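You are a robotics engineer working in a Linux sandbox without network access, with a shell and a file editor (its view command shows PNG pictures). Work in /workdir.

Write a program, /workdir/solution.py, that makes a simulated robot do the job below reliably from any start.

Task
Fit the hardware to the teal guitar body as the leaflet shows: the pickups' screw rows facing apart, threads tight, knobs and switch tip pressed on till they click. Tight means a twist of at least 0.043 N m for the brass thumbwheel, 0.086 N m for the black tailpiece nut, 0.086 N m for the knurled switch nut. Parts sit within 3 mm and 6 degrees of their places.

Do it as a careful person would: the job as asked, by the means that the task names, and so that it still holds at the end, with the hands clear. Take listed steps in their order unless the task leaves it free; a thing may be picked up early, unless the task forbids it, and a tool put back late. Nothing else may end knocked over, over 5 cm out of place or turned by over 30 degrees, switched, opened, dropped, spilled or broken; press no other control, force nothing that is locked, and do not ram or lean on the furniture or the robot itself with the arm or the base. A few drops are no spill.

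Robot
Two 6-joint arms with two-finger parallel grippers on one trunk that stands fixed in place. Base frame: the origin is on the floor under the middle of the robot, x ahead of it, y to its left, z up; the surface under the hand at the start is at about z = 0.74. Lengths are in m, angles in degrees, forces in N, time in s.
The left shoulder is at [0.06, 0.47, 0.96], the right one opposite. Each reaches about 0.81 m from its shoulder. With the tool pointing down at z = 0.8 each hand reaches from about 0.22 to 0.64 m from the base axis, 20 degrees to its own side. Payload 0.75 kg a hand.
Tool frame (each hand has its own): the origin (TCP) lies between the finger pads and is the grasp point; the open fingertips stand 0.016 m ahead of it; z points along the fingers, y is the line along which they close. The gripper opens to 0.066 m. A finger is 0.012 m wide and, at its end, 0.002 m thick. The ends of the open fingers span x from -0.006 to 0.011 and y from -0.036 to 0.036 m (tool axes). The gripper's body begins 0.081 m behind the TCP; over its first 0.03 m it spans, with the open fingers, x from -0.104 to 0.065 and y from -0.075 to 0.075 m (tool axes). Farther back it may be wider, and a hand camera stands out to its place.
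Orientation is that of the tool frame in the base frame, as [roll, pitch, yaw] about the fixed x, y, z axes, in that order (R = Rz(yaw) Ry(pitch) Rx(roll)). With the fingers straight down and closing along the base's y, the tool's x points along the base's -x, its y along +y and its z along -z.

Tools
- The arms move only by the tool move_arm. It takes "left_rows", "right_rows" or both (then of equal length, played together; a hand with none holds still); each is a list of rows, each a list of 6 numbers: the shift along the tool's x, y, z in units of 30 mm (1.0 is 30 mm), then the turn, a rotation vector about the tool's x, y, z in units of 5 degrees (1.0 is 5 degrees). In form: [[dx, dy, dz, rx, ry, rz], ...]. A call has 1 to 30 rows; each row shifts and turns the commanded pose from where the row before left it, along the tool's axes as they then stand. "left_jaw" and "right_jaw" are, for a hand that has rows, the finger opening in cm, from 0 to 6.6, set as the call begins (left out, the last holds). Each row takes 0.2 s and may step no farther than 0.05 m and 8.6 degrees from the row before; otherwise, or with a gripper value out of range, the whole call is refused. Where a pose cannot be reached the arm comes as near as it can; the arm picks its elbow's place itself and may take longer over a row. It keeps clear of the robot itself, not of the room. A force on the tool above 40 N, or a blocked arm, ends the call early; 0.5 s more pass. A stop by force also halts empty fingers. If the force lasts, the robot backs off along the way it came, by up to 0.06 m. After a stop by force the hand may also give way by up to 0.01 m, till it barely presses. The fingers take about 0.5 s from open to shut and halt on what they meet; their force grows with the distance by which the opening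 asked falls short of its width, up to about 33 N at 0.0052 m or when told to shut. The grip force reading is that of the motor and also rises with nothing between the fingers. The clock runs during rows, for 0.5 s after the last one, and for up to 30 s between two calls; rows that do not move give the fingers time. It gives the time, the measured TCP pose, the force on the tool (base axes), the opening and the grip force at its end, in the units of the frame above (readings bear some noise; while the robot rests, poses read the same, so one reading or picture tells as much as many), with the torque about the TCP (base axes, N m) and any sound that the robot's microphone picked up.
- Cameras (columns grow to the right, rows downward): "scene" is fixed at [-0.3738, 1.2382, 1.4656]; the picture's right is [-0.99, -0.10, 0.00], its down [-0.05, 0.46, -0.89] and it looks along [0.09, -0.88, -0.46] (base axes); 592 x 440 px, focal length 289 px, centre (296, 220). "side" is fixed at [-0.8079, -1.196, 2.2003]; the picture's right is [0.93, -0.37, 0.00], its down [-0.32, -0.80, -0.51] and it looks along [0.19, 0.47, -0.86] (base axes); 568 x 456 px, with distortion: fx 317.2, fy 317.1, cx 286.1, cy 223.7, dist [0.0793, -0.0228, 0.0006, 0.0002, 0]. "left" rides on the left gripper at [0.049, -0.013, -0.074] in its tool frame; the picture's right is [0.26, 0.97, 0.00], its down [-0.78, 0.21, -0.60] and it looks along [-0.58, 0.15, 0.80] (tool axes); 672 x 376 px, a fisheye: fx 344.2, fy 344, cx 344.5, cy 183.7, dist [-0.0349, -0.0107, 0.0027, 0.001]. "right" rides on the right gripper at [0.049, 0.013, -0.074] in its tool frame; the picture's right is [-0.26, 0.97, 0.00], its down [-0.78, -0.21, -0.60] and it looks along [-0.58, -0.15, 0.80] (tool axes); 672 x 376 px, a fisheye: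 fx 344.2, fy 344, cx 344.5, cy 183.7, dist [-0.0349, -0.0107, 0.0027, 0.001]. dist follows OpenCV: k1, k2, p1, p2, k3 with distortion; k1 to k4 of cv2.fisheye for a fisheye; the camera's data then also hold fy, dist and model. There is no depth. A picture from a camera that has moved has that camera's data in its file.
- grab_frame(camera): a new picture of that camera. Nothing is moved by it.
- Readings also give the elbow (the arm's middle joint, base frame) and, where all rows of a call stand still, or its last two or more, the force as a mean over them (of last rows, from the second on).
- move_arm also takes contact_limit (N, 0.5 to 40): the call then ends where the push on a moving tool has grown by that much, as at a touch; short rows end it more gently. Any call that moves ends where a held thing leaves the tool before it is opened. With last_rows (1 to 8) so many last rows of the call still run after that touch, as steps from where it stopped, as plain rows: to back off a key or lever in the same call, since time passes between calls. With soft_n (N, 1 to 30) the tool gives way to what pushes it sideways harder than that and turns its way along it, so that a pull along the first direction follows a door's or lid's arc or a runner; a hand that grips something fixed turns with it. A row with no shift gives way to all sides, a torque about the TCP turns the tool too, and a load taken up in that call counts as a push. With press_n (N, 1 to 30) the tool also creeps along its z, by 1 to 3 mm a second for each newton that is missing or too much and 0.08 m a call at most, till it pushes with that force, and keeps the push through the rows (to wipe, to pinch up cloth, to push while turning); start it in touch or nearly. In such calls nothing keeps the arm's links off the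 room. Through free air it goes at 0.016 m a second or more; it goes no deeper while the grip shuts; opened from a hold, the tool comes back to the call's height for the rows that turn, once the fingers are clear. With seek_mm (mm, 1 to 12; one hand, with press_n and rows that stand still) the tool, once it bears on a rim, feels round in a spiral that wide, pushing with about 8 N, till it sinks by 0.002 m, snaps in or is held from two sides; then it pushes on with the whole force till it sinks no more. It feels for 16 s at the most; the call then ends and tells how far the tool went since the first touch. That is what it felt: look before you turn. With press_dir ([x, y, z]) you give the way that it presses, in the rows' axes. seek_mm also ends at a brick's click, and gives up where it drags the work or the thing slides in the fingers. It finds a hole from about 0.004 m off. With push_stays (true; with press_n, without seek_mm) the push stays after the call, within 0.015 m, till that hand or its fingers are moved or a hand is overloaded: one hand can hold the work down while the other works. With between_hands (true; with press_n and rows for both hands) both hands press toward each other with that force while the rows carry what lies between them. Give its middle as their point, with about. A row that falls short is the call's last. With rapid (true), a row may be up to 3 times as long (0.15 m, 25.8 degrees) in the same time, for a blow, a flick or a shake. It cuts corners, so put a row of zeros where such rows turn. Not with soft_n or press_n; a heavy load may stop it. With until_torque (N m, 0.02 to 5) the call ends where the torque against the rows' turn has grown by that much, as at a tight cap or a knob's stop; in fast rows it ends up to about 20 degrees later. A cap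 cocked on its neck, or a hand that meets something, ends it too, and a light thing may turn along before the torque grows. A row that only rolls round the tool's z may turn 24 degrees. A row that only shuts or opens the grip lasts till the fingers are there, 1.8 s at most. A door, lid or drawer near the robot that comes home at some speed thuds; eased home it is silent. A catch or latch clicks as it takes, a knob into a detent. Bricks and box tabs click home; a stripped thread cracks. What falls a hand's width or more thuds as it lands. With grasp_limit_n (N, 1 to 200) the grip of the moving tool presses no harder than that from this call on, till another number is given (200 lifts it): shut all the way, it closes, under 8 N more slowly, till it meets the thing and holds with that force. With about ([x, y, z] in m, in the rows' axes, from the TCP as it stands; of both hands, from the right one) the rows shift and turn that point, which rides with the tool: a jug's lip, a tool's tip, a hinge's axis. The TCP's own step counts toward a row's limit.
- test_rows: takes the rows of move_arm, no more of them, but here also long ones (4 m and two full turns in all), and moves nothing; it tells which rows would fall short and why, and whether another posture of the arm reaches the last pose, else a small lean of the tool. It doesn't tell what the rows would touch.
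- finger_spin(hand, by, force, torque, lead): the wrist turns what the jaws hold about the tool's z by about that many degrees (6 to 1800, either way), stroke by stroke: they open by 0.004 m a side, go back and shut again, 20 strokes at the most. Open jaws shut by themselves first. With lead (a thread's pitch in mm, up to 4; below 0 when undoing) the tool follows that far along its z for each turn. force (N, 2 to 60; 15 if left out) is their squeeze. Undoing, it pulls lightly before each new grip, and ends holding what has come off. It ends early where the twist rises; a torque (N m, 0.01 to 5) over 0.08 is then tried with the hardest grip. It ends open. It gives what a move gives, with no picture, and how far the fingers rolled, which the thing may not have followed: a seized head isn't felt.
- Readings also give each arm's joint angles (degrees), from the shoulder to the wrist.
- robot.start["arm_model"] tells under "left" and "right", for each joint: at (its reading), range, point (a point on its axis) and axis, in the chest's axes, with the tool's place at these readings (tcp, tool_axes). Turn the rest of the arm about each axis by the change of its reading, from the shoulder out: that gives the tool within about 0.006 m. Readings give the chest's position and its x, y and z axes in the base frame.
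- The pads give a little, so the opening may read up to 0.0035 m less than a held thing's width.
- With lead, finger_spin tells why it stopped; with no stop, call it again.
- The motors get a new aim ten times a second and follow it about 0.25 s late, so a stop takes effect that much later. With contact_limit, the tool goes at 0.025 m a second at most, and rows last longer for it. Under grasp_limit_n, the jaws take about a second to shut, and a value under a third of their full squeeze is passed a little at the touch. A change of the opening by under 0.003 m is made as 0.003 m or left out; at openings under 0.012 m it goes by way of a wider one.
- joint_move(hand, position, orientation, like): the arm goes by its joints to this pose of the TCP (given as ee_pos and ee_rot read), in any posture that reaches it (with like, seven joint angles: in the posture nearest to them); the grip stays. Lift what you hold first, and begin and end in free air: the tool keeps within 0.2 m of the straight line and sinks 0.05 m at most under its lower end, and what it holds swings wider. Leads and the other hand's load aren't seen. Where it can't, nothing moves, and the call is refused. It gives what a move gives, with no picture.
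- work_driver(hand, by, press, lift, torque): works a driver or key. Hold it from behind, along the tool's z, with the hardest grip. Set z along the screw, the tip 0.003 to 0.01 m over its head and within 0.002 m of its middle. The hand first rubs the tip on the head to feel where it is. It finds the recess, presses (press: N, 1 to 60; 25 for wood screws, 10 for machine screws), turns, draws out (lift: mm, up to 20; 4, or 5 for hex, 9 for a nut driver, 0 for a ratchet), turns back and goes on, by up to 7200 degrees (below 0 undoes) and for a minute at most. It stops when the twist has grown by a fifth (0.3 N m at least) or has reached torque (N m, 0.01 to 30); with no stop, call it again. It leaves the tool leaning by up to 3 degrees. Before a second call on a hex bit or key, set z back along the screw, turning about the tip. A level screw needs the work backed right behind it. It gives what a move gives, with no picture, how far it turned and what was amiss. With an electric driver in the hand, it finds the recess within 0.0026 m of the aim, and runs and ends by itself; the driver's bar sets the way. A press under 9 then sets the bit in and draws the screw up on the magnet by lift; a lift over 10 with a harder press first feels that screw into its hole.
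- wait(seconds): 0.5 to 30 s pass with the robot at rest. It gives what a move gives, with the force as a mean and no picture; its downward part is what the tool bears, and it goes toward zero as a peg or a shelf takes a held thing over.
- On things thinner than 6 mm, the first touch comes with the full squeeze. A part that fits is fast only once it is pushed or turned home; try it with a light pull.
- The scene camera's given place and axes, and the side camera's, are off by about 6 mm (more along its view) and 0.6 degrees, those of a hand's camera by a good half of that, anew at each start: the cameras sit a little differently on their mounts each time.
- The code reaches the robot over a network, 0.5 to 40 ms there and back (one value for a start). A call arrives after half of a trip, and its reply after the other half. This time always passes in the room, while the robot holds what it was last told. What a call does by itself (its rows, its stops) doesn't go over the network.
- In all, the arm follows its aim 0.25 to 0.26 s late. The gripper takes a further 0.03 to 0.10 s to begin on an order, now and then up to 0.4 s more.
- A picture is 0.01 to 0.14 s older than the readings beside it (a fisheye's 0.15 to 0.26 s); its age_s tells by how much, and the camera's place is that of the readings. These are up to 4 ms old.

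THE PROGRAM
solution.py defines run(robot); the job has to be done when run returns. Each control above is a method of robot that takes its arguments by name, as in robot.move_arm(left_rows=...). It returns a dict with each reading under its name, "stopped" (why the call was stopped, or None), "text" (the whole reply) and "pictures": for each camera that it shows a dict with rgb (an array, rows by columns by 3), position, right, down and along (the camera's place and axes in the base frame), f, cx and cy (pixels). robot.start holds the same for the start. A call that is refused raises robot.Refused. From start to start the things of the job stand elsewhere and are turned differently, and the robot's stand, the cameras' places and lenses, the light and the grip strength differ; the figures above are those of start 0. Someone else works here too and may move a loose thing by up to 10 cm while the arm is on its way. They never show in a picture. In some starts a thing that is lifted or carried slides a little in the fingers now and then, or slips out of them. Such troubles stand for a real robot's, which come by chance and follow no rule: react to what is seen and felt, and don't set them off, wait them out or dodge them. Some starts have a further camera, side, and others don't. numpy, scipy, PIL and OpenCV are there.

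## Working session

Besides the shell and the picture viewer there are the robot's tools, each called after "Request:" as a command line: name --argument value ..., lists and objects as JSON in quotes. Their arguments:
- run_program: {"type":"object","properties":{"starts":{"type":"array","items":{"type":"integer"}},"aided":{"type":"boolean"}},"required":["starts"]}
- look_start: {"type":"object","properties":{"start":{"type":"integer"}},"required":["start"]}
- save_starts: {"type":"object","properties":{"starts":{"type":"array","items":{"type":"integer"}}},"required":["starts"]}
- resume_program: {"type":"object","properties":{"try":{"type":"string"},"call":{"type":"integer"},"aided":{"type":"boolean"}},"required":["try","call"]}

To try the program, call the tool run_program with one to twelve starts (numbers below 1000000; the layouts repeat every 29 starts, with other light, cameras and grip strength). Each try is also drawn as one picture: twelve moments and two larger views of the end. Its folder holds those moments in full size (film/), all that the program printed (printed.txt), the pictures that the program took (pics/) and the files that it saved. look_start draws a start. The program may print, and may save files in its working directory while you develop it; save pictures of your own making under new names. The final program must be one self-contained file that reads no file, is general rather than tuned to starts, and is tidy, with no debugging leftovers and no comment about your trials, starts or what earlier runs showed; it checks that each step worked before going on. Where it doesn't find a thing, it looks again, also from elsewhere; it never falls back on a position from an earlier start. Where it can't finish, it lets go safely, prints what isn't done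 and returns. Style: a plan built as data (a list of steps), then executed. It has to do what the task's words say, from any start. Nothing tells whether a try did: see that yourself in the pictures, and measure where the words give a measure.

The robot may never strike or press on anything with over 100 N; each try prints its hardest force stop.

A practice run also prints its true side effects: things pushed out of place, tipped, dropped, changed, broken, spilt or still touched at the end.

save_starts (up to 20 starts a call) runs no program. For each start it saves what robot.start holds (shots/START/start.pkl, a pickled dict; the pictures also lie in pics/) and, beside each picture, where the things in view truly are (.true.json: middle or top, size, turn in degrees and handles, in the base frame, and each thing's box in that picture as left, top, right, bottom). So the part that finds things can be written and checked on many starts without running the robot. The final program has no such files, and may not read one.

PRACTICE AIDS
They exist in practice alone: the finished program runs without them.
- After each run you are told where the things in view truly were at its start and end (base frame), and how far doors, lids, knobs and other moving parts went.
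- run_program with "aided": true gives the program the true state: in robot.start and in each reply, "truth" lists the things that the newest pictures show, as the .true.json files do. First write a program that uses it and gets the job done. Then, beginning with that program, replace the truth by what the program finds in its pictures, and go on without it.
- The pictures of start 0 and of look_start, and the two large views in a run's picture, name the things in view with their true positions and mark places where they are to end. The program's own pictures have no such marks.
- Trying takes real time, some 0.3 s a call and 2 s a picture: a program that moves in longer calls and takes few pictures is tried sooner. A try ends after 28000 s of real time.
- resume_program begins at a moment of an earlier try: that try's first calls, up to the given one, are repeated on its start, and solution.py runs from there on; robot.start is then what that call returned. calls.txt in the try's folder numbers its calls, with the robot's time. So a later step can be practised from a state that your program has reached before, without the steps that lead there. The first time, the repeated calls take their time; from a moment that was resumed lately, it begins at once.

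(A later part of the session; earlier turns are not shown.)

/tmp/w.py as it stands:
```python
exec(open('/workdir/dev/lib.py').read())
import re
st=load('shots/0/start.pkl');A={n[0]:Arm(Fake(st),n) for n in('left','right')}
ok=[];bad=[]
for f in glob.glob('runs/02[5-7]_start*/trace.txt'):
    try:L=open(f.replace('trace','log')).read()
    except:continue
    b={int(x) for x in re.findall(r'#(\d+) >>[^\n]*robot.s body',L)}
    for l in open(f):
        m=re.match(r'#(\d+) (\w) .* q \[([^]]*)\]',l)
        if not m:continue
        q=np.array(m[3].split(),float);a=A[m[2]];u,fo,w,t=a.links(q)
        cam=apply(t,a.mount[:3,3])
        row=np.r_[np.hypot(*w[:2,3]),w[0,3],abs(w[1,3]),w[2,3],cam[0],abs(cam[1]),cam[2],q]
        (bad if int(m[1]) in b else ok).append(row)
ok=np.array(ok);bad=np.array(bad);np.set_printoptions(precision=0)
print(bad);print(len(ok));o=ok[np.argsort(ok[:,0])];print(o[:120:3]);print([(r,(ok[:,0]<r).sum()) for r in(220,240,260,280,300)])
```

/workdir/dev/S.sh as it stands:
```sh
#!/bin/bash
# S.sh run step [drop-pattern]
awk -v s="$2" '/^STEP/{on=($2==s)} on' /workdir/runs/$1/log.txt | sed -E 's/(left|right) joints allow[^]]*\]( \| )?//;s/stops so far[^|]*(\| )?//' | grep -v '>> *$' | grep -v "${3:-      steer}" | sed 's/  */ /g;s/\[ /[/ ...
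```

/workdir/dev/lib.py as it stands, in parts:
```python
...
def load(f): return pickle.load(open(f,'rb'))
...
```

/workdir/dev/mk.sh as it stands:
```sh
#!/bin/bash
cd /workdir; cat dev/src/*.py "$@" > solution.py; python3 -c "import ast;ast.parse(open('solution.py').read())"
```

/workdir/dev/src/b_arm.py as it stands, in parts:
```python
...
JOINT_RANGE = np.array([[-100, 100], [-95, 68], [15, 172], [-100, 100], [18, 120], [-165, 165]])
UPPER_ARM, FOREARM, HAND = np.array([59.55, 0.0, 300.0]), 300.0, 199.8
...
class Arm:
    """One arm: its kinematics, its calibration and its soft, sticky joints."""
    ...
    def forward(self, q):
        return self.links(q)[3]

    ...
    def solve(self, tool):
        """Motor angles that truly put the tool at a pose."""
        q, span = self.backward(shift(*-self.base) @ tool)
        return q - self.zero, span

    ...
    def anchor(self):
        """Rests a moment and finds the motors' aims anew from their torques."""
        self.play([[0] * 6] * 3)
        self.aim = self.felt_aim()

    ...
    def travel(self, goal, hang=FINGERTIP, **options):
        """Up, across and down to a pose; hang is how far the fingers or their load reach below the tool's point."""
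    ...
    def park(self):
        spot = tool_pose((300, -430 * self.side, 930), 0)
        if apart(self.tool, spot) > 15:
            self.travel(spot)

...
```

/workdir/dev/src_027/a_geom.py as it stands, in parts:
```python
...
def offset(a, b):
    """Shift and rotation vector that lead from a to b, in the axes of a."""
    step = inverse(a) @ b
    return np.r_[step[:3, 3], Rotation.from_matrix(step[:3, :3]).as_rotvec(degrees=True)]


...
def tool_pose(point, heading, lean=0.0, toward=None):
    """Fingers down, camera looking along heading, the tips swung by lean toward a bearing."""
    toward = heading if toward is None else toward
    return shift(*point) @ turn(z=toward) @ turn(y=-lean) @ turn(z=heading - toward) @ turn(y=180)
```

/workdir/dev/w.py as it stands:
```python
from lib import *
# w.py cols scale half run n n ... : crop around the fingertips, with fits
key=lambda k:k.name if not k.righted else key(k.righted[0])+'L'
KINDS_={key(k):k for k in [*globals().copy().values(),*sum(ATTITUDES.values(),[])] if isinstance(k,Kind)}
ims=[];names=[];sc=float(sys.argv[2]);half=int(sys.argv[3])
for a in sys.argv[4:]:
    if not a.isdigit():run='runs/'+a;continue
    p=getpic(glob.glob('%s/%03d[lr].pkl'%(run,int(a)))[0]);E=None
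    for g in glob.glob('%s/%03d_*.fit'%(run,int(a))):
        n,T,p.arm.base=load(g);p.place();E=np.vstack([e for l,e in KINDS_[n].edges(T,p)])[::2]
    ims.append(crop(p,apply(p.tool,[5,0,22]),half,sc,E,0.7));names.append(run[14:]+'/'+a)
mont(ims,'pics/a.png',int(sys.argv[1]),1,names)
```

Request:
run_program --starts '[123,142,117,128,135,129,130,134,138]' --aided true

```text
start 123: the program ran to its end; ended at 2057 s after 1170 calls; force stops 1, the hardest at 40 N; side effects: none; picture: runs/029_start123/film.png
truly, at the start (base frame, m): teal guitar body middle [0.497, 0.078, 0.776], turned -90.0 degrees; covered pickup middle [0.355, 0.355, 0.752], turned -10.0 degrees; cream pickup ring middle [0.524, 0.345, 0.744], turned 173.0 degrees; covered pickup middle [0.326, 0.449, 0.752], turned 151.0 degrees; cream pickup ring middle [0.512, 0.446, 0.744], turned 64.0 degrees; six-saddle bridge middle [0.631, 0.403, 0.747], turned 47.0 degrees; chrome tailpiece middle [0.722, 0.437, 0.747], turned 15.0 degrees; cream control panel middle [0.344, -0.259, 0.756], turned -94.0 degrees; output jack middle [0.4, -0.406, 0.753], turned 98.0 degrees; round switch plate middle [0.525, -0.327, 0.741], turned -95.0 degrees; black pickguard middle [0.62, -0.22, 0.749], turned -89.0 degrees; brass thumbwheel middle [0.717, -0.311, 0.744], turned -175.0 degrees; black tailpiece nut middle [0.756, -0.361, 0.747], turned -43.0 degrees; brass thumbwheel middle [0.536, -0.28, 0.744], turned 91.0 degrees; black tailpiece nut middle [0.549, -0.411, 0.747], turned 85.0 degrees; chrome dome knob middle [0.579, -0.322, 0.75], turned -176.0 degrees
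truly, at the end (base frame, m): teal guitar body middle [0.467, 0.071, 0.776], turned -100.0 degrees; covered pickup middle [0.453, -0.013, 0.787], turned -100.0 degrees; cream pickup ring middle [0.454, -0.012, 0.791], turned -100.0 degrees; covered pickup middle [0.47, 0.079, 0.787], turned 80.0 degrees; cream pickup ring middle [0.47, 0.079, 0.791], turned 81.0 degrees; six-saddle bridge middle [0.479, 0.13, 0.804], turned 81.0 degrees; chrome tailpiece middle [0.486, 0.18, 0.796], turned -101.0 degrees; cream control panel middle [0.379, 0.173, 0.787], turned 88.0 degrees; black pickguard middle [0.372, -0.003, 0.795], turned -100.0 degrees; brass thumbwheel middle [0.442, 0.137, 0.793], turned -145.0 degrees; black tailpiece nut middle [0.446, 0.187, 0.803], turned -19.0 degrees; brass thumbwheel middle [0.515, 0.124, 0.793], turned 130.0 degrees; black tailpiece nut middle [0.527, 0.173, 0.803], turned 129.0 degrees; chrome dome knob middle [0.377, 0.116, 0.802], turned -129.0 degrees; chrome dome knob middle [0.378, 0.154, 0.802], turned -119.0 degrees; chrome dome knob middle [0.379, 0.192, 0.802], turned 175.0 degrees
truly, parts that move: light switch rocker turns from -7 (shut) to 7 (open) degrees: 7 at the start, 7 to 7 on the way, 7 at the end
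tailpiece nut 1: the fingers did not get around the tailpiece nut
control panel: the right arm was stopped on its way: stopped in row 7 (right hand): the held thing left the tool; the commanded pose is now the measured one

start 142: the program ran to its end; ended at 2225 s after 1165 calls; force stops 1, the hardest at 47 N; side effects: none; picture: runs/029_start142/film.png
truly, at the start (base frame, m): teal guitar body middle [0.447, 0.127, 0.776], turned -90.0 degrees; covered pickup middle [0.278, 0.431, 0.752], turned 180.0 degrees; cream pickup ring middle [0.43, 0.444, 0.744], turned 1.0 degrees; covered pickup middle [0.291, 0.522, 0.752], turned 35.0 degrees; cream pickup ring middle [0.548, 0.423, 0.744], turned 74.0 degrees; six-saddle bridge middle [0.622, 0.409, 0.747], turned -179.0 degrees; chrome tailpiece middle [0.777, 0.405, 0.747], turned 71.0 degrees; cream control panel middle [0.375, -0.158, 0.756], turned 171.0 degrees; output jack middle [0.288, -0.257, 0.753], turned 16.0 degrees; round switch plate middle [0.541, -0.314, 0.741], turned -62.0 degrees; black pickguard middle [0.552, -0.176, 0.748], turned -93.0 degrees; brass thumbwheel middle [0.255, 0.083, 0.744], turned -54.0 degrees; black tailpiece nut middle [0.663, -0.336, 0.747], turned 49.0 degrees; brass thumbwheel middle [0.472, -0.287, 0.744], turned -49.0 degrees; black tailpiece nut middle [0.646, -0.057, 0.747], turned -94.0 degrees; chrome dome knob middle [0.407, -0.252, 0.75], turned -6.0 degrees
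truly, at the end (base frame, m): teal guitar body middle [0.446, 0.121, 0.776], turned -90.0 degrees; covered pickup middle [0.447, 0.129, 0.787], turned 90.0 degrees; cream pickup ring middle [0.447, 0.13, 0.791], turned 90.0 degrees; covered pickup middle [0.447, 0.036, 0.787], turned -90.0 degrees; cream pickup ring middle [0.448, 0.037, 0.791], turned 90.0 degrees; six-saddle bridge middle [0.447, 0.181, 0.804], turned -90.0 degrees; chrome tailpiece middle [0.396, 0.259, 0.796], turned -120.0 degrees; cream control panel middle [0.375, -0.158, 0.756], turned 171.0 degrees; output jack middle [0.417, 0.291, 0.784], turned 79.0 degrees; black pickguard middle [0.552, -0.176, 0.748], turned -93.0 degrees; brass thumbwheel middle [0.484, 0.181, 0.793], turned -24.0 degrees; black tailpiece nut middle [0.406, 0.232, 0.803], turned 133.0 degrees; black tailpiece nut middle [0.488, 0.231, 0.803], turned -40.0 degrees; chrome dome knob middle [0.407, -0.252, 0.75], turned -6.0 degrees; chrome dome knob middle [0.487, -0.351, 0.75], turned -143.0 degrees; chrome dome knob middle [0.328, -0.321, 0.75], turned -1.0 degrees
neck pickup: the pickup is not where it was
neck pickup: the pickup is not where it was
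neck pickup: the fingers did not get around the pickup
tailpiece: the left arm was stopped on its way: stopped in row 8 (left hand): the held thing left the tool; the commanded pose is now the measured one
tailpiece: the left arm was stopped on its way: stopped in row 6 (left hand): the held thing left the tool; the commanded pose is now the measured one
tailpiece: the tailpiece is not where it was
tailpiece: the tailpiece is not where it was
tailpiece: the tailpiece is not where it was
tailpiece: the tailpiece is not where it was
tailpiece nut 1: no arm can bring the tailpiece nut to its place
tailpiece nut 1: no arm can bring the tailpiece nut to its place
control panel: the fingers did not get around the control panel
control panel: the fingers did not get around the control panel
control panel: the fingers did not get around the control panel
control panel: the fingers did not get around the control panel
control panel: the fingers did not get around the control panel
control panel: the fingers did not get around the control panel
control panel: the fingers did not get around the control panel
control panel: the fingers did not get around the control panel
control panel: the fingers did not get around the control panel
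control panel: the fingers did not get around the control panel

start 117: the program ran to its end; ended at 2277 s after 1157 calls; force stops 1, the hardest at 40 N; side effects: none; picture: runs/029_start117/film.png
truly, at the start (base frame, m): teal guitar body middle [0.447, 0.077, 0.776], turned -90.0 degrees; covered pickup middle [0.328, 0.371, 0.752], turned -146.0 degrees; cream pickup ring middle [0.427, 0.423, 0.744], turned -71.0 degrees; covered pickup middle [0.312, 0.46, 0.752], turned -67.0 degrees; cream pickup ring middle [0.71, 0.438, 0.744], turned -98.0 degrees; six-saddle bridge middle [0.689, 0.376, 0.747], turned 83.0 degrees; chrome tailpiece middle [0.557, 0.378, 0.747], turned -173.0 degrees; cream control panel middle [0.288, -0.253, 0.756], turned 80.0 degrees; output jack middle [0.551, -0.411, 0.753], turned 26.0 degrees; round switch plate middle [0.447, -0.276, 0.741], turned -104.0 degrees; black pickguard middle [0.573, -0.227, 0.749], turned -90.0 degrees; brass thumbwheel middle [0.499, -0.226, 0.744], turned -1.0 degrees; black tailpiece nut middle [0.462, -0.17, 0.747], turned 110.0 degrees; brass thumbwheel middle [0.358, -0.378, 0.744], turned 130.0 degrees; black tailpiece nut middle [0.352, -0.229, 0.747], turned 99.0 degrees; chrome dome knob middle [0.373, -0.299, 0.75], turned 68.0 degrees
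truly, at the end (base frame, m): teal guitar body middle [0.448, 0.077, 0.776], turned -90.0 degrees; covered pickup middle [0.449, -0.008, 0.787], turned -90.0 degrees; cream pickup ring middle [0.449, 0.085, 0.791], turned -90.0 degrees; covered pickup middle [0.449, 0.085, 0.787], turned 90.0 degrees; cream pickup ring middle [0.449, -0.008, 0.791], turned -90.0 degrees; six-saddle bridge middle [0.449, 0.138, 0.804], turned 90.0 degrees; chrome tailpiece middle [0.448, 0.188, 0.796], turned -90.0 degrees; cream control panel middle [0.343, 0.163, 0.787], turned -82.0 degrees; round switch plate middle [0.447, -0.276, 0.741], turned -104.0 degrees; black pickguard middle [0.573, -0.227, 0.749], turned -90.0 degrees; brass thumbwheel middle [0.411, 0.138, 0.793], turned 27.0 degrees; brass thumbwheel middle [0.485, 0.138, 0.793], turned 133.0 degrees; chrome dome knob middle [0.373, -0.299, 0.75], turned 68.0 degrees; chrome dome knob middle [0.688, -0.28, 0.75], turned 37.0 degrees; chrome dome knob middle [0.251, 0.018, 0.75], turned 164.0 degrees; chrome dome knob middle [0.514, -0.28, 0.75], turned 80.0 degrees
truly, parts that move: light switch rocker turns from -7 (shut) to 7 (open) degrees: 7 at the start, 7 to 7 on the way, 7 at the end
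knob 1: the fingers did not get around the knob
knob 1: the fingers did not get around the knob
knob 1: the fingers did not get around the knob
knob 1: the fingers did not get around the knob
knob 1: the fingers did not get around the knob
knob 1: the fingers did not get around the knob
knob 1: the fingers did not get around the knob
knob 1: the fingers did not get around the knob
knob 1: the fingers did not get around the knob
knob 1: the fingers did not get around the knob
knob 2: the fingers did not get around the knob
knob 2: the fingers did not get around the knob
knob 2: the fingers did not get around the knob
knob 2: the fingers did not get around the knob
knob 2: the fingers did not get around the knob
knob 2: the fingers did not get around the knob
knob 2: the fingers did not get around the knob
knob 2: the fingers did not get around the knob
knob 2: the knob is not where it was
knob 2: the fingers did not get around the knob
knob 3: the fingers did not get around the knob
knob 3: the fingers did not get around the knob
knob 3: the fingers did not get around the knob
knob 3: the fingers did not get around the knob
knob 3: the fingers did not get around the knob
knob 3: the fingers did not get around the knob
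knob 3: the fingers did not get around the knob
knob 3: the fingers did not get around the knob
knob 3: the fingers did not get around the knob
knob 3: the fingers did not get around the knob

start 128: the program ran to its end; ended at 2584 s after 1471 calls; force stops 0; side effects: none; picture: runs/029_start128/film.png
truly, at the start (base frame, m): teal guitar body middle [0.499, -0.014, 0.776], turned -89.0 degrees; covered pickup middle [0.322, 0.37, 0.752], turned 20.0 degrees; cream pickup ring middle [0.383, 0.259, 0.744], turned -73.0 degrees; covered pickup middle [0.492, 0.266, 0.752], turned -113.0 degrees; cream pickup ring middle [0.518, 0.361, 0.744], turned -81.0 degrees; six-saddle bridge middle [0.68, 0.345, 0.747], turned -27.0 degrees; chrome tailpiece middle [0.645, 0.243, 0.747], turned -81.0 degrees; cream control panel middle [0.344, -0.392, 0.756], turned 90.0 degrees; output jack middle [0.448, -0.456, 0.753], turned -59.0 degrees; round switch plate middle [0.684, -0.426, 0.741], turned -94.0 degrees; black pickguard middle [0.623, -0.327, 0.749], turned -90.0 degrees; brass thumbwheel middle [0.753, -0.37, 0.744], turned -50.0 degrees; black tailpiece nut middle [0.746, -0.458, 0.747], turned -9.0 degrees; brass thumbwheel middle [0.471, -0.324, 0.744], turned -146.0 degrees; black tailpiece nut middle [0.503, -0.444, 0.747], turned 91.0 degrees; chrome dome knob middle [0.39, -0.364, 0.75], turned 121.0 degrees
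truly, at the end (base frame, m): teal guitar body middle [0.489, -0.019, 0.776], turned -93.0 degrees; covered pickup middle [0.491, -0.011, 0.787], turned 87.0 degrees; cream pickup ring middle [0.491, -0.011, 0.791], turned 86.0 degrees; covered pickup middle [0.486, -0.104, 0.787], turned -93.0 degrees; cream pickup ring middle [0.487, -0.104, 0.791], turned 87.0 degrees; six-saddle bridge middle [0.494, 0.042, 0.804], turned -93.0 degrees; chrome tailpiece middle [0.495, 0.092, 0.796], turned -93.0 degrees; cream control panel middle [0.389, 0.072, 0.787], turned 95.0 degrees; output jack middle [0.469, 0.153, 0.784], turned 2.0 degrees; round switch plate middle [0.577, -0.171, 0.788], turned 150.0 degrees; black pickguard middle [0.405, -0.104, 0.795], turned -93.0 degrees; brass thumbwheel middle [0.456, 0.043, 0.793], turned 3.0 degrees; black tailpiece nut middle [0.455, 0.094, 0.803], turned 38.0 degrees; black tailpiece nut middle [0.537, 0.089, 0.803], turned 129.0 degrees; knurled switch nut middle [0.577, -0.171, 0.792], turned 85.0 degrees; amber switch tip middle [0.577, -0.171, 0.81], turned -120.0 degrees
thumbwheel 1: the fingers lost the thumbwheel
thumbwheel 1: the fingers lost the thumbwheel
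knob 4: the knob did not click
switch plate: the right arm was stopped on its way: stopped in row 10 (right hand): the held thing left the tool; the commanded pose is now the measured one
switch plate: the switch plate is not in the fingers

start 135: the program ran to its end; ended at 2167 s after 1270 calls; force stops 0; side effects: none; picture: runs/029_start135/film.png
truly, at the start (base frame, m): teal guitar body middle [0.497, -0.023, 0.776], turned -90.0 degrees; covered pickup middle [0.452, 0.248, 0.752], turned -150.0 degrees; cream pickup ring middle [0.606, 0.333, 0.744], turned -157.0 degrees; covered pickup middle [0.376, 0.355, 0.752], turned -40.0 degrees; cream pickup ring middle [0.483, 0.354, 0.744], turned 133.0 degrees; six-saddle bridge middle [0.701, 0.363, 0.747], turned 168.0 degrees; chrome tailpiece middle [0.603, 0.24, 0.747], turned -83.0 degrees; cream control panel middle [0.317, -0.327, 0.756], turned -97.0 degrees; output jack middle [0.489, -0.286, 0.753], turned -9.0 degrees; round switch plate middle [0.636, -0.447, 0.747], turned -60.0 degrees; black pickguard middle [0.621, -0.336, 0.749], turned -93.0 degrees; brass thumbwheel middle [0.386, -0.323, 0.744], turned 26.0 degrees; black tailpiece nut middle [0.377, -0.262, 0.747], turned -118.0 degrees; brass thumbwheel middle [0.407, -0.412, 0.744], turned -156.0 degrees; black tailpiece nut middle [0.707, -0.31, 0.747], turned -114.0 degrees; chrome dome knob middle [0.438, -0.351, 0.75], turned -77.0 degrees
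truly, at the end (base frame, m): teal guitar body middle [0.498, -0.024, 0.776], turned -89.0 degrees; covered pickup middle [0.501, -0.109, 0.787], turned -89.0 degrees; cream pickup ring middle [0.501, -0.109, 0.791], turned 91.0 degrees; covered pickup middle [0.499, -0.017, 0.787], turned 91.0 degrees; cream pickup ring middle [0.499, -0.017, 0.791], turned -89.0 degrees; six-saddle bridge middle [0.497, 0.036, 0.804], turned 91.0 degrees; chrome tailpiece middle [0.497, 0.086, 0.796], turned -90.0 degrees; cream control panel middle [0.39, 0.059, 0.787], turned 99.0 degrees; output jack middle [0.466, 0.146, 0.784], turned 32.0 degrees; round switch plate middle [0.595, -0.171, 0.788], turned -16.0 degrees; black pickguard middle [0.419, -0.115, 0.795], turned -89.0 degrees; black tailpiece nut middle [0.537, 0.087, 0.803], turned -94.0 degrees; black tailpiece nut middle [0.455, 0.085, 0.803], turned -80.0 degrees; chrome dome knob middle [0.387, 0.078, 0.802], turned -28.0 degrees; chrome dome knob middle [0.381, 0.115, 0.802], turned 59.0 degrees; black machine head middle [0.381, -0.614, 0.763], turned -86.0 degrees
control panel: the control panel is not where it was
switch nut: the fingers lost the switch nut

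start 129: the program ran to its end; ended at 2340 s after 1340 calls; force stops 0; side effects: none; picture: runs/029_start129/film.png
truly, at the start (base frame, m): teal guitar body middle [0.447, -0.073, 0.776], turned -90.0 degrees; covered pickup middle [0.314, 0.217, 0.752], turned 93.0 degrees; cream pickup ring middle [0.417, 0.224, 0.744], turned -88.0 degrees; covered pickup middle [0.449, 0.306, 0.752], turned 172.0 degrees; cream pickup ring middle [0.363, 0.315, 0.744], turned -179.0 degrees; six-saddle bridge middle [0.667, 0.216, 0.747], turned -124.0 degrees; chrome tailpiece middle [0.643, 0.29, 0.747], turned -100.0 degrees; cream control panel middle [0.375, -0.419, 0.756], turned -4.0 degrees; output jack middle [0.489, -0.444, 0.753], turned -83.0 degrees; round switch plate middle [0.642, -0.438, 0.741], turned -86.0 degrees; black pickguard middle [0.555, -0.391, 0.749], turned -90.0 degrees; brass thumbwheel middle [0.425, -0.517, 0.744], turned -3.0 degrees; black tailpiece nut middle [0.376, -0.486, 0.747], turned 94.0 degrees; brass thumbwheel middle [0.252, -0.207, 0.744], turned -108.0 degrees; chrome dome knob middle [0.439, -0.349, 0.75], turned 179.0 degrees; chrome dome knob middle [0.659, -0.535, 0.75], turned -44.0 degrees
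truly, at the end (base frame, m): teal guitar body middle [0.45, -0.071, 0.776], turned -90.0 degrees; covered pickup middle [0.45, -0.063, 0.787], turned 90.0 degrees; cream pickup ring middle [0.451, -0.156, 0.791], turned 91.0 degrees; covered pickup middle [0.451, -0.156, 0.787], turned -90.0 degrees; cream pickup ring middle [0.45, -0.063, 0.791], turned 90.0 degrees; six-saddle bridge middle [0.451, -0.011, 0.804], turned -89.0 degrees; chrome tailpiece middle [0.45, 0.039, 0.796], turned -91.0 degrees; cream control panel middle [0.345, 0.014, 0.787], turned 98.0 degrees; output jack middle [0.419, 0.099, 0.784], turned -109.0 degrees; round switch plate middle [0.546, -0.218, 0.788], turned -27.0 degrees; black pickguard middle [0.369, -0.161, 0.795], turned -90.0 degrees; brass thumbwheel middle [0.414, -0.011, 0.793], turned 89.0 degrees; black tailpiece nut middle [0.491, 0.039, 0.803], turned 160.0 degrees; brass thumbwheel middle [0.488, -0.011, 0.793], turned -154.0 degrees; black tailpiece nut middle [0.409, 0.039, 0.803], turned 78.0 degrees; chrome dome knob middle [0.348, -0.004, 0.802], turned -140.0 degrees
truly, parts that move: light switch rocker turns from -7 (shut) to 7 (open) degrees: 7 at the start, 7 to 7 on the way, 7 at the end
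output jack: the output jack is not where it was
output jack: the output jack is not in the fingers
control panel: the control panel would not go into its place
switch plate: the right arm was stopped on its way: stopped in row 11 (right hand): the held thing left the tool; the commanded pose is now the measured one

start 130: the program ran to its end; ended at 2232 s after 1215 calls; force stops 1, the hardest at 40 N; side effects: none; picture: runs/029_start130/film.png
truly, at the start (base frame, m): teal guitar body middle [0.426, 0.047, 0.776], turned -98.0 degrees; covered pickup middle [0.342, 0.411, 0.752], turned -99.0 degrees; cream pickup ring middle [0.427, 0.314, 0.744], turned -89.0 degrees; covered pickup middle [0.755, 0.324, 0.752], turned -25.0 degrees; cream pickup ring middle [0.504, 0.402, 0.744], turned -108.0 degrees; six-saddle bridge middle [0.313, 0.332, 0.747], turned -60.0 degrees; chrome tailpiece middle [0.623, 0.387, 0.747], turned 125.0 degrees; cream control panel middle [0.338, -0.318, 0.756], turned -90.0 degrees; output jack middle [0.283, -0.447, 0.753], turned 121.0 degrees; round switch plate middle [0.685, -0.346, 0.741], turned -57.0 degrees; black pickguard middle [0.573, -0.277, 0.749], turned -90.0 degrees; brass thumbwheel middle [0.263, -0.25, 0.744], turned -95.0 degrees; black tailpiece nut middle [0.485, -0.388, 0.747], turned 21.0 degrees; brass thumbwheel middle [0.392, -0.359, 0.744], turned 171.0 degrees; black tailpiece nut middle [0.333, -0.504, 0.747], turned 154.0 degrees; chrome dome knob middle [0.424, -0.458, 0.75], turned -42.0 degrees
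truly, at the end (base frame, m): teal guitar body middle [0.427, 0.046, 0.776], turned -97.0 degrees; covered pickup middle [0.429, 0.054, 0.787], turned 83.0 degrees; cream pickup ring middle [0.429, 0.053, 0.791], turned -97.0 degrees; covered pickup middle [0.417, -0.038, 0.787], turned -97.0 degrees; cream pickup ring middle [0.418, -0.039, 0.791], turned 83.0 degrees; six-saddle bridge middle [0.435, 0.107, 0.804], turned -97.0 degrees; chrome tailpiece middle [0.44, 0.156, 0.796], turned 83.0 degrees; cream control panel middle [0.332, 0.143, 0.787], turned 91.0 degrees; output jack middle [0.418, 0.219, 0.784], turned -164.0 degrees; black pickguard middle [0.335, -0.033, 0.795], turned -97.0 degrees; brass thumbwheel middle [0.472, 0.102, 0.793], turned -63.0 degrees; black tailpiece nut middle [0.4, 0.161, 0.803], turned 68.0 degrees; brass thumbwheel middle [0.398, 0.111, 0.793], turned -129.0 degrees; black tailpiece nut middle [0.482, 0.151, 0.803], turned -140.0 degrees; chrome dome knob middle [0.331, 0.2, 0.802], turned 29.0 degrees; chrome dome knob middle [0.332, 0.124, 0.802], turned 165.0 degrees
neck pickup: the pickup does not sit in its place
neck pickup: the right arm was stopped on its way: stopped in row 5 (right hand): the force on the tool passed its limit at 40 N (the readings are from after the stop); the commanded pose is now the measured one

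start 134: the program ran to its end; ended at 3169 s after 1732 calls; force stops 0; side effects: none; picture: runs/029_start134/film.png
truly, at the start (base frame, m): teal guitar body middle [0.453, 0.029, 0.776], turned -90.0 degrees; covered pickup middle [0.292, 0.314, 0.752], turned 23.0 degrees; cream pickup ring middle [0.376, 0.316, 0.744], turned 161.0 degrees; covered pickup middle [0.289, 0.415, 0.752], turned -23.0 degrees; cream pickup ring middle [0.383, 0.419, 0.744], turned -6.0 degrees; six-saddle bridge middle [0.715, 0.265, 0.747], turned -91.0 degrees; chrome tailpiece middle [0.523, 0.362, 0.747], turned 167.0 degrees; cream control panel middle [0.318, -0.312, 0.756], turned -108.0 degrees; output jack middle [0.483, -0.307, 0.753], turned 88.0 degrees; round switch plate middle [0.581, -0.396, 0.748], turned -97.0 degrees; black pickguard middle [0.582, -0.269, 0.749], turned -89.0 degrees; brass thumbwheel middle [0.38, -0.441, 0.744], turned -83.0 degrees; black tailpiece nut middle [0.439, -0.478, 0.747], turned 109.0 degrees; brass thumbwheel middle [0.509, -0.223, 0.744], turned 36.0 degrees; black tailpiece nut middle [0.67, -0.491, 0.747], turned -54.0 degrees; chrome dome knob middle [0.421, -0.294, 0.75], turned 93.0 degrees
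truly, at the end (base frame, m): teal guitar body middle [0.449, 0.033, 0.776], turned -89.0 degrees; covered pickup middle [0.451, -0.052, 0.787], turned -89.0 degrees; cream pickup ring middle [0.45, 0.042, 0.791], turned -89.0 degrees; covered pickup middle [0.449, 0.041, 0.787], turned 91.0 degrees; cream pickup ring middle [0.451, -0.052, 0.791], turned -89.0 degrees; six-saddle bridge middle [0.449, 0.094, 0.804], turned -89.0 degrees; chrome tailpiece middle [0.448, 0.143, 0.796], turned 90.0 degrees; cream control panel middle [0.342, 0.117, 0.787], turned 99.0 degrees; output jack middle [0.418, 0.203, 0.784], turned 144.0 degrees; black pickguard middle [0.37, -0.057, 0.795], turned -89.0 degrees; brass thumbwheel middle [0.486, 0.094, 0.793], turned -14.0 degrees; black tailpiece nut middle [0.489, 0.144, 0.808], turned 163.0 degrees; brass thumbwheel middle [0.412, 0.093, 0.793], turned 76.0 degrees; black tailpiece nut middle [0.407, 0.143, 0.803], turned 4.0 degrees; chrome dome knob middle [0.333, 0.173, 0.802], turned 167.0 degrees; chrome dome knob middle [0.339, 0.136, 0.802], turned -111.0 degrees
tailpiece nut 1: the fingers did not get around the tailpiece nut
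tailpiece nut 1: the fingers did not get around the tailpiece nut
tailpiece nut 1: the fingers did not get around the tailpiece nut
tailpiece nut 1: the fingers lost the tailpiece nut
tailpiece nut 1: the tailpiece nut would not go into its place
tailpiece nut 1: the tailpiece nut would not go into its place
tailpiece nut 1: the tailpiece nut would not go into its place
tailpiece nut 1: the tailpiece nut would not go into its place
tailpiece nut 1: the tailpiece nut would not go into its place
tailpiece nut 1: the tailpiece nut would not go into its place
tailpiece nut 2: the fingers did not get around the tailpiece nut
switch nut: the fingers did not get around the switch nut
switch nut: the fingers lost the switch nut
switch tip: no arm can bring the switch tip to its place
switch tip: no arm can bring the switch tip to its place
switch tip: no arm can bring the switch tip to its place
switch tip: no arm can bring the switch tip to its place
switch tip: no arm can bring the switch tip to its place
switch tip: no arm can bring the switch tip to its place
switch tip: no arm can bring the switch tip to its place
switch tip: no arm can bring the switch tip to its place
switch tip: no arm can bring the switch tip to its place
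switch tip: no arm can bring the switch tip to its place

start 138: the program ran to its end; ended at 2242 s after 1282 calls; force stops 0; side effects: none; picture: runs/029_start138/film.png
truly, at the start (base frame, m): teal guitar body middle [0.447, 0.027, 0.776], turned -90.0 degrees; covered pickup middle [0.352, 0.333, 0.752], turned -83.0 degrees; cream pickup ring middle [0.457, 0.302, 0.744], turned -83.0 degrees; covered pickup middle [0.306, 0.402, 0.752], turned -74.0 degrees; cream pickup ring middle [0.423, 0.408, 0.744], turned -83.0 degrees; six-saddle bridge middle [0.545, 0.36, 0.747], turned 158.0 degrees; chrome tailpiece middle [0.661, 0.336, 0.747], turned -64.0 degrees; cream control panel middle [0.305, -0.295, 0.756], turned -92.0 degrees; output jack middle [0.676, -0.349, 0.753], turned 40.0 degrees; round switch plate middle [0.647, -0.279, 0.741], turned -77.0 degrees; black pickguard middle [0.573, -0.277, 0.749], turned -90.0 degrees; brass thumbwheel middle [0.519, -0.313, 0.744], turned 93.0 degrees; black tailpiece nut middle [0.45, -0.286, 0.747], turned 74.0 degrees; brass thumbwheel middle [0.364, -0.263, 0.744], turned -148.0 degrees; black tailpiece nut middle [0.313, -0.455, 0.747], turned -157.0 degrees; chrome dome knob middle [0.445, -0.236, 0.75], turned -28.0 degrees
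truly, at the end (base frame, m): teal guitar body middle [0.428, 0.01, 0.776], turned -83.0 degrees; covered pickup middle [0.439, -0.074, 0.787], turned -83.0 degrees; cream pickup ring middle [0.439, -0.074, 0.791], turned 97.0 degrees; covered pickup middle [0.428, 0.018, 0.787], turned 97.0 degrees; cream pickup ring middle [0.428, 0.019, 0.791], turned -83.0 degrees; six-saddle bridge middle [0.421, 0.07, 0.804], turned 97.0 degrees; chrome tailpiece middle [0.415, 0.12, 0.796], turned 97.0 degrees; cream control panel middle [0.313, 0.083, 0.787], turned 105.0 degrees; output jack middle [0.379, 0.175, 0.784], turned 82.0 degrees; round switch plate middle [0.541, -0.125, 0.788], turned -35.0 degrees; black pickguard middle [0.358, -0.088, 0.795], turned -83.0 degrees; brass thumbwheel middle [0.385, 0.066, 0.793], turned 148.0 degrees; black tailpiece nut middle [0.375, 0.115, 0.803], turned 100.0 degrees; brass thumbwheel middle [0.458, 0.075, 0.793], turned -166.0 degrees; black tailpiece nut middle [0.456, 0.125, 0.803], turned 8.0 degrees; chrome dome knob middle [0.318, 0.064, 0.802], turned 5.0 degrees
tailpiece nut 1: the fingers lost the tailpiece nut
tailpiece nut 1: the fingers lost the tailpiece nut
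```

```bash
cd /workdir; for s in 123 142 117 128 135 129 130 134 138; do echo "== $s $(tail -1 runs/029_start$s/log.txt)"; grep -E 'FAILED|BUG' runs/029_start$s/log.txt | cut -c1-150; done; dev/S.sh 029_start117 12 'xxxx' | head -70
```

```text
== 123 END fails [] t2057
== 142 END fails [7, 11, 12] t2225
FAILED 7 a tailpiece is nowhere to be seen
FAILED 11 the control panel could not be fitted
FAILED 12 Traceback (most recent call last):
== 117 END fails [12, 13, 14] t2277
FAILED 12 the knob could not be fitted
FAILED 13 the knob could not be fitted
FAILED 14 the knob could not be fitted
== 128 END fails [15] t2584
FAILED 15 a knob is nowhere to be seen
== 135 END fails [] t2167
== 129 END fails [] t2340
== 130 END fails [] t2232
== 134 END fails [8, 19] t3169
FAILED 8 the tailpiece nut could not be fitted
FAILED 19 the switch tip could not be fitted
== 138 END fails [] t2242
STEP 12 knob 1 t1254
 leg left last cost 0.0 lean 0 t1212 #682 gap 65.7 ff 0 F [10. -3. -2.] 
 inspect p93 knob [2.3 1.3 -1. 0. -0.1 0.] 50/70
 steer [-0.97 -1.11 -0.8]
 #688 >> left hand out of reach, approached as far as the arm can: row 4 (row 4: the arm would meet the robot's body; short by 0.005 m and 0.0 degrees)
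 steer [-0.3 -2.12 12.04]
 at [-1.85 -1.06 -12.05 -0.1 -0.72 -0.4] t1266 #688 gap 34.8 ff 0 F [1. -5. 4.] 

TROUBLE the fingers did not get around the knob t1266 #688 gap 34.8 ff 0 F [1. -5. 4.] 
 body [-1.63 -2.37 -1. 0.04 0.13 0.16] 155 164
 spot knob 0.52L 0.45 0.15LB 0.15LB 0.14 0.12L
 body [2.38 0.28 0.39 0.03 0.13 -0.51] 193 209
 body [0.12 -0.08 0.18 0.06 0.09 0.17] 167 185
 body [0.52 1.22 0.1 0.08 -0.06 -0.39] 78 78
 body [0.23 -0.8 -0.16 0.04 -0. 0.01] 86 90
 identify knob 0 0.61 [249.07 14.99 740.] 0.0002532292968044374 [95, 96, 97, 98]
 leg left last cost 0.0 lean 0 t1291 #700 gap 65.7 ff 0 F [-5. 14. 1.] 
 inspect p99 knob [1.3 -0.2 -0.7 0. -0.1 -0.] 50/70
 #704 >> left hand out of reach, approached as far as the arm can: row 4 (row 4: the arm would meet the robot's body; short by 0.003 m and 0.0 degrees)
 steer [0.32 -1.29 9.26]
 #705 >> left hand out of reach, approached as far as the arm can: row 1 (row 1: the arm would meet the robot's body; short by 0.005 m and 0.0 degrees)
 steer [0.29 -1.6 9.27]
 #706 >> left hand out of reach, approached as far as the arm can: row 1 (row 1: the arm would meet the robot's body; short by 0.004 m and 0.0 degrees)
 steer [0.41 -1.79 9.37]
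 at [-1.81 -0.3 -9.37 -0.04 -0.14 -0.01] t1304 #706 gap 34.8 ff 0 F [-5. 13. 5.] 

TROUBLE the fingers did not get around the knob t1304 #706 gap 34.8 ff 0 F [-5. 13. 5.] 
 body [-2.1 -0.63 0.39 0.05 0.1 0.38] 183 197
 spot knob 0.58 0.55L 0.19L 0.19LB 0.13 0.12L
 body [1.08 0.23 -0.36 -0.02 0.13 -0.12] 185 200
 body [-0.23 0.16 0.68 0.04 0.14 0.13] 162 179
 body [0.92 0.87 0.39 0.07 -0.08 -0.39] 80 80
 body [0.3 -0.81 -0.21 0.04 -0. 0.1] 86 92
 identify knob 0 0.59 [249.32 15.21 740.] -0.00013632509040688583 [101, 102, 103, 104]
 leg left last cost 0.0 lean 0 t1328 #718 gap 65.7 ff 0 F [1. -3. 3.] 
 inspect p105 knob [0.9 0.4 0.2 0. -0. -0.] 42/70
 #722 >> left hand out of reach, approached as far as the arm can: row 4 (row 4: the arm would meet the robot's body; short by 0.004 m and 0.0 degrees)
 steer [1.72 -2.06 12.9]
 at [-2.56 0.8 -12.9 -0.09 -1.06 -0.36] t1339 #722 gap 34.8 ff 0 F [2. -4. 3.] 

TROUBLE the fingers did not get around the knob t1339 #722 gap 34.8 ff 0 F [2. -4. 3.] 
 body [-1.69 -0.52 0.4 0.03 0.14 0.25] 184 194
 spot knob 0.77 0.60L 0.16LB 0.14L 0.13B 0.13L
 body [0.97 0.18 0.52 -0.05 0.12 -0.11] 171 192
 body [-0.19 0.42 -0.1 0.08 -0.01 0.37] 165 180
 body [0.87 0.64 0.19 0.08 -0.06 -0.56] 77 77
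 body [0.05 -0.87 0. 0.04 -0. 0.02] 87 93
 identify knob 0 0.63 [249.35 15.28 740.] 0.00034185471972037666 [107, 108, 109, 110]
 leg left last cost 0.0 lean 0 t1364 #734 gap 65.7 ff 0 F [-5. 18. -0.] 
 inspect p111 knob [1.3 0.4 -0.7 -0. -0.1 -0.] 42/70
 #738 >> left hand out of reach, approached as far as the arm can: row 4 (row 4: the arm would meet the robot's body; short by 0.003 m and 0.0 degrees)
 steer [0.49 -1.28 10.35]
 #739 >> left hand out of reach, approached as far as the arm can: row 1 (row 1: the arm would meet the robot's body; short by 0.005 m and 0.0 degrees)
 steer [0.5 -1.47 10.35]
 #740 >> left hand out of reach, approached as far as the arm can: row 1 (row 1: the arm would meet the robot's body; short by 0.004 m and 0.0 degrees)
 steer [0.47 -1.69 10.36]
 at [-1.75 -0.21 -10.36 -0.17 -0.04 0.24] t1376 #740 gap 34.8 ff 0 F [-4. 10. 4.] 

TROUBLE the fingers did not get around the knob t1376 #740 gap 34.8 ff 0 F [-4. 10. 4.] 
 body [-1.89 -1.11 0.52 0.07 0.04 0.51] 188 199
 spot knob 0.45L 0.43 0.14B 0.13LB 0.12 0.10LB
 body [1.41 0.56 -0.04 0.01 0.13 -0.32] 166 182
 body [0.27 0.32 0.37 0.05 0.11 0.05] 159 178
 body [-0.04 0.29 0.4 0.07 -0.08 -0.34] 72 72
 body [0.52 -0.3 -0.07 0.04 -0. 0.11] 89 94
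 identify knob 0 0.66 [250.37 14.9 740.] 0.000420082478085281 [113, 114, 115, 116]
 leg left last cost 0.0 lean 0 t1401 #752 gap 65.7 ff 0 F [-6. 19. 0.] 
 inspect p117 knob [0.1 0.9 -0.3 0. -0. 0.] 43/70
 #756 >> left hand out of reach, approached as far as the arm can: row 4 (row 4: the arm would meet the robot's body; short by 0.004 m and 0.0 degrees)
 steer [-0.27 -1.37 9.63]
```

```bash
cd /workdir && sed -i 's/02\[5-7\]_start/02[5-9]_start/;s/^print(bad);.*/print(np.unique(bad.round(-1),axis=0));pickle.dump((ok,bad),open("\/tmp\/okbad.pk","wb"))/' /tmp/w.py && sed -i 's/cam\[2\],q\]/cam[2],t[:3,3],q,a.side]/' /tmp/w.py && python3 /tmp/w.py; python3 -c "
import pickle
d=pickle.load(open('shots/0/start.pkl','rb'));print(d.keys());print(d['text'][:3000] if 'text' in d else '')"
```

```text
[[ 190.  160.   90.  980.  280.   40.  930.  290.  -20.  850.   70.   30.  110.  -80.   30.  -70.    0.]
 [ 200.  140.  140.  980.  180.  230.  880.  260. -220.  840.   80.   20.  120.  -50.   70.   50.    0.]
 [ 200.  170.  110.  980.  290.   60.  930.  310.  -40.  850.   70.   30.  110.  -80.   30.  -60.    0.]
 [ 210.  190.  100.  980.  310.   90.  930.  330.  -80.  840.   70.   30.  110.  -70.   40.  -60.    0.]
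 [ 230.  180.  130.  980.  300.   90.  930.  320.  -70.  850.   70.   20.  120.  -90.   30.  -60.    0.]
 [ 230.  180.  130.  980.  310.   90.  930.  320.  -70.  850.   70.   20.  120.  -90.   30.  -60.    0.]
 [ 230.  230.    0.  960.  220.   50.  840.  250.   10.  760.   70.   40.   80.  -10.   50.    0.   -0.]
 [ 230.  230.    0.  960.  220.   50.  840.  250.   10.  770.   70.   40.   80.  -10.   50.   -0.   -0.]
 [ 230.  230.    0.  970.  220.   50.  840.  250.    0.  770.   70.   40.   80.  -10.   50.    0.   -0.]
 [ 230.  230.    0.  970.  220.   50.  840.  250.   10.  770.   70.   40.   80.  -10.   50.    0.   -0.]
 [ 230.  230.   10.  960.  220.   50.  840.  250.   10.  770.   70.   40.   80.  -10.   50.   -0.   -0.]
 [ 230.  230.   10.  970.  220.   50.  840.  250.   10.  770.   70.   40.   80.  -10.   50.   -0.   -0.]
 [ 250.  200.  140.  980.  320.  180.  910.  330. -170.  820.   70.   20.  120.  -60.   50.  -60.    0.]
 [ 250.  200.  140.  980.  320.  180.  910.  330. -170.  830.   70.   20.  120.  -60.   50.  -60.    0.]
 [ 250.  200.  150.  940.  330.  160.  890.  340. -150.  800.   70.   30.  120.  -80.   40.  -50.    0.]
 [ 250.  210.  140.  980.  320.  180.  910.  330. -170.  820.   70.   20.  120.  -60.   50.  -60.    0.]]
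dict_keys(['stopped', 'text', 't', 'left_ee_pos', 'left_ee_rot', 'left_contact_force', 'left_moment', 'left_finger_gap', 'left_finger_force', 'left_joint angles', 'left_elbow', 'right_ee_pos', 'right_ee_rot', 'right_contact_force', 'right_moment', 'right_finger_gap', 'right_finger_force', 'right_joint angles', 'right_elbow', 'chest position', 'chest axes', 'pictures', 'arm_model'])
t: 0.0
left_ee_pos: [0.3463, 0.0728, 0.9677]
left_ee_rot: [179.3, -0.5, 179.9]
left_contact_force: [-0.9, 0.4, 0.0]
left_moment: [-0.04, -0.05, 0.01]
left_finger_gap: 0.066
left_finger_force: 0.1
left_joint angles: [54.2, 28.2, 0.0, 67.3, 0.0, 85.4, 54.1]
left_elbow: [0.1729, 0.312, 1.1961]
right_ee_pos: [0.3546, -0.2212, 0.9982]
right_ee_rot: [-179.6, -0.5, -179.9]
right_contact_force: [-0.4, -0.9, -0.6]
right_moment: [-0.04, 0.03, -0.03]
right_finger_gap: 0.066
right_finger_force: 0.1
right_joint angles: [40.2, 6.4, 0.0, 93.9, 0.1, 80.4, 40.0]
right_elbow: [0.131, -0.4099, 1.251]
chest position: [-0.0, -0.0001, 0.96]
chest axes: [[1.0, 0.0, 0.0], [0.0, 1.0, 0.0], [0.0, 0.0, 1.0]]
```

View /workdir/runs/029_start117/film.png

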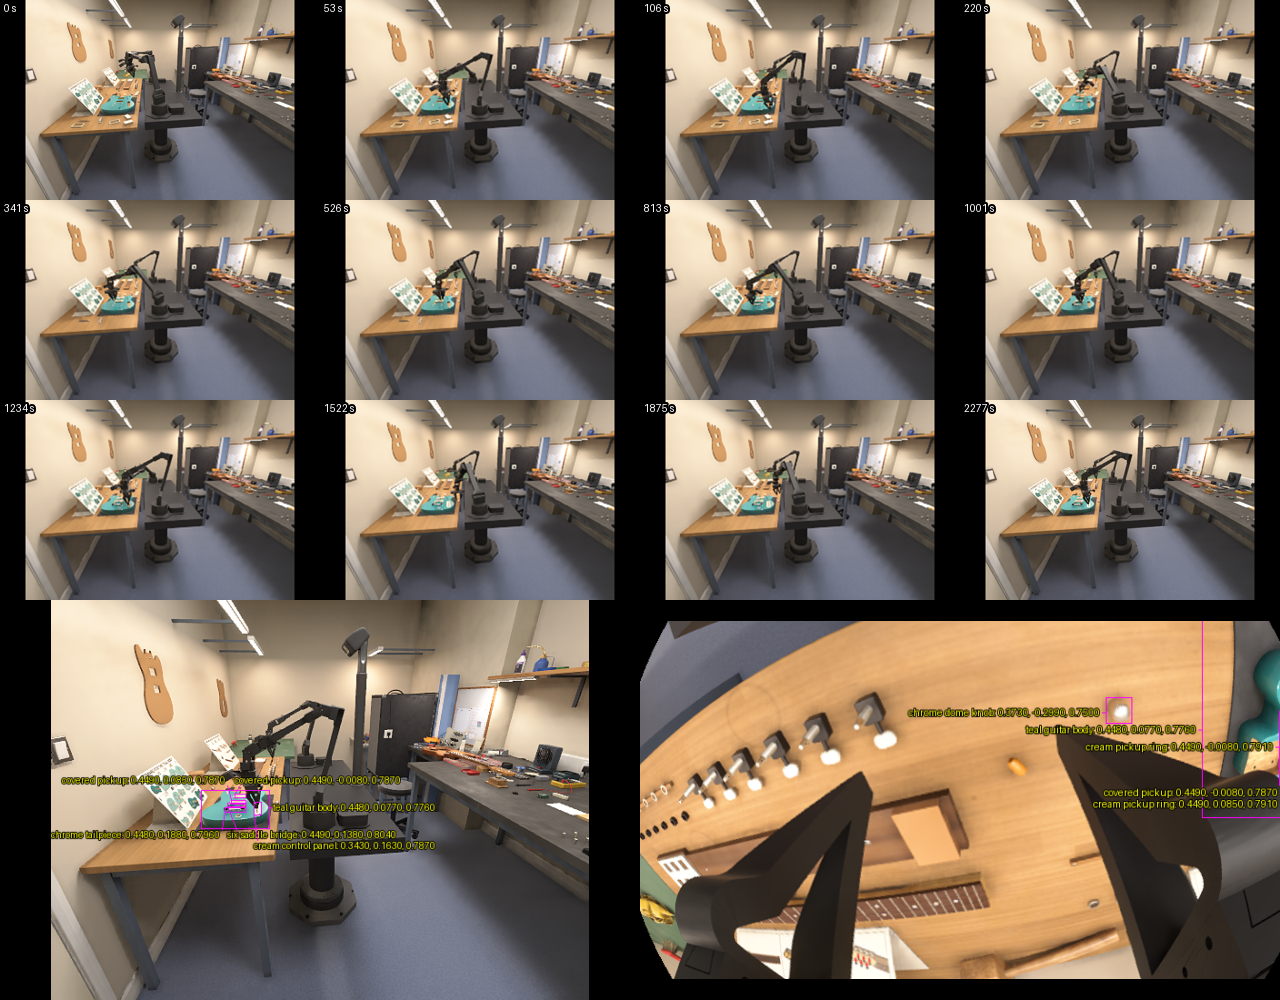

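```bash
cd /workdir && cat > /tmp/ex.py <<'E'
def run(robot):
    rng=np.random.default_rng(0);out=[]
    for name in('right','left'):
        a=Arm(robot,name);o=Arm(robot,'left' if name=='right' else 'right');o.park();a.travel(tool_pose((380,-150*a.side,900),30*a.side),rest=2);a.anchor()
        n=0
        while n<(700 if name=='right' else 250):
            p=np.array([rng.uniform(200,370),rng.uniform(-520,120)*a.side,rng.choice([rng.uniform(750,830),rng.uniform(750,900)])])
            t=tool_pose(p,rng.uniform(0,360),rng.uniform(0,50)*(rng.random()<.8),rng.uniform(0,360))
            q,span=a.solve(t);w=p-HAND*t[:3,2]
            if span>596 or (q<JOINT_RANGE[:,0]).any() or (q>JOINT_RANGE[:,1]).any() or w[0]>300:continue
            path=[a.forward(a.aim+(q-a.aim)*s) for s in np.linspace(0,1,5)]
            rows=[(offset(u,v)/[30,30,30,5,5,5]).tolist() for u,v in zip(path,path[1:])]
            try:r=robot.test_rows(**{name+'_rows':rows});txt=r['text'] if isinstance(r,dict) else str(r)
            except robot.Refused as e:txt='REFUSED '+str(e)
            out.append((name,t,q,txt));n+=1
    pickle.dump(out,open('map.pk','wb'));print(len(out))
E
dev/mk.sh dev/hooks.py /tmp/ex.py
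```

```text
(no output)
```

Request:
run_program --starts '[117]' --aided true

```text
start 117: the program ran to its end; ended at 21 s after 956 calls; force stops 0; side effects: none; picture: runs/030_start117/film.png
truly, at the start (base frame, m): teal guitar body middle [0.447, 0.077, 0.776], turned -90.0 degrees; covered pickup middle [0.328, 0.371, 0.752], turned -146.0 degrees; cream pickup ring middle [0.427, 0.423, 0.744], turned -71.0 degrees; covered pickup middle [0.312, 0.46, 0.752], turned -67.0 degrees; cream pickup ring middle [0.71, 0.438, 0.744], turned -98.0 degrees; six-saddle bridge middle [0.689, 0.376, 0.747], turned 83.0 degrees; chrome tailpiece middle [0.557, 0.378, 0.747], turned -173.0 degrees; cream control panel middle [0.288, -0.253, 0.756], turned 80.0 degrees; output jack middle [0.551, -0.411, 0.753], turned 26.0 degrees; round switch plate middle [0.447, -0.276, 0.741], turned -104.0 degrees; black pickguard middle [0.573, -0.227, 0.749], turned -90.0 degrees; brass thumbwheel middle [0.499, -0.226, 0.744], turned -1.0 degrees; black tailpiece nut middle [0.462, -0.17, 0.747], turned 110.0 degrees; brass thumbwheel middle [0.358, -0.378, 0.744], turned 130.0 degrees; black tailpiece nut middle [0.352, -0.229, 0.747], turned 99.0 degrees; chrome dome knob middle [0.373, -0.299, 0.75], turned 68.0 degrees
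truly, at the end (base frame, m): teal guitar body middle [0.447, 0.077, 0.776], turned -90.0 degrees; covered pickup middle [0.328, 0.371, 0.752], turned -146.0 degrees; cream pickup ring middle [0.427, 0.423, 0.744], turned -71.0 degrees; covered pickup middle [0.312, 0.46, 0.752], turned -67.0 degrees; cream pickup ring middle [0.71, 0.438, 0.744], turned -98.0 degrees; six-saddle bridge middle [0.689, 0.376, 0.747], turned 83.0 degrees; chrome tailpiece middle [0.557, 0.378, 0.747], turned -173.0 degrees; cream control panel middle [0.288, -0.253, 0.756], turned 80.0 degrees; output jack middle [0.551, -0.411, 0.753], turned 26.0 degrees; round switch plate middle [0.447, -0.276, 0.741], turned -104.0 degrees; black pickguard middle [0.573, -0.227, 0.749], turned -90.0 degrees; brass thumbwheel middle [0.499, -0.226, 0.744], turned -1.0 degrees; brass thumbwheel middle [0.358, -0.378, 0.744], turned 130.0 degrees; black tailpiece nut middle [0.352, -0.229, 0.747], turned 99.0 degrees; chrome dome knob middle [0.373, -0.299, 0.75], turned 68.0 degrees; chrome dome knob middle [0.688, -0.28, 0.75], turned 37.0 degrees
950
```

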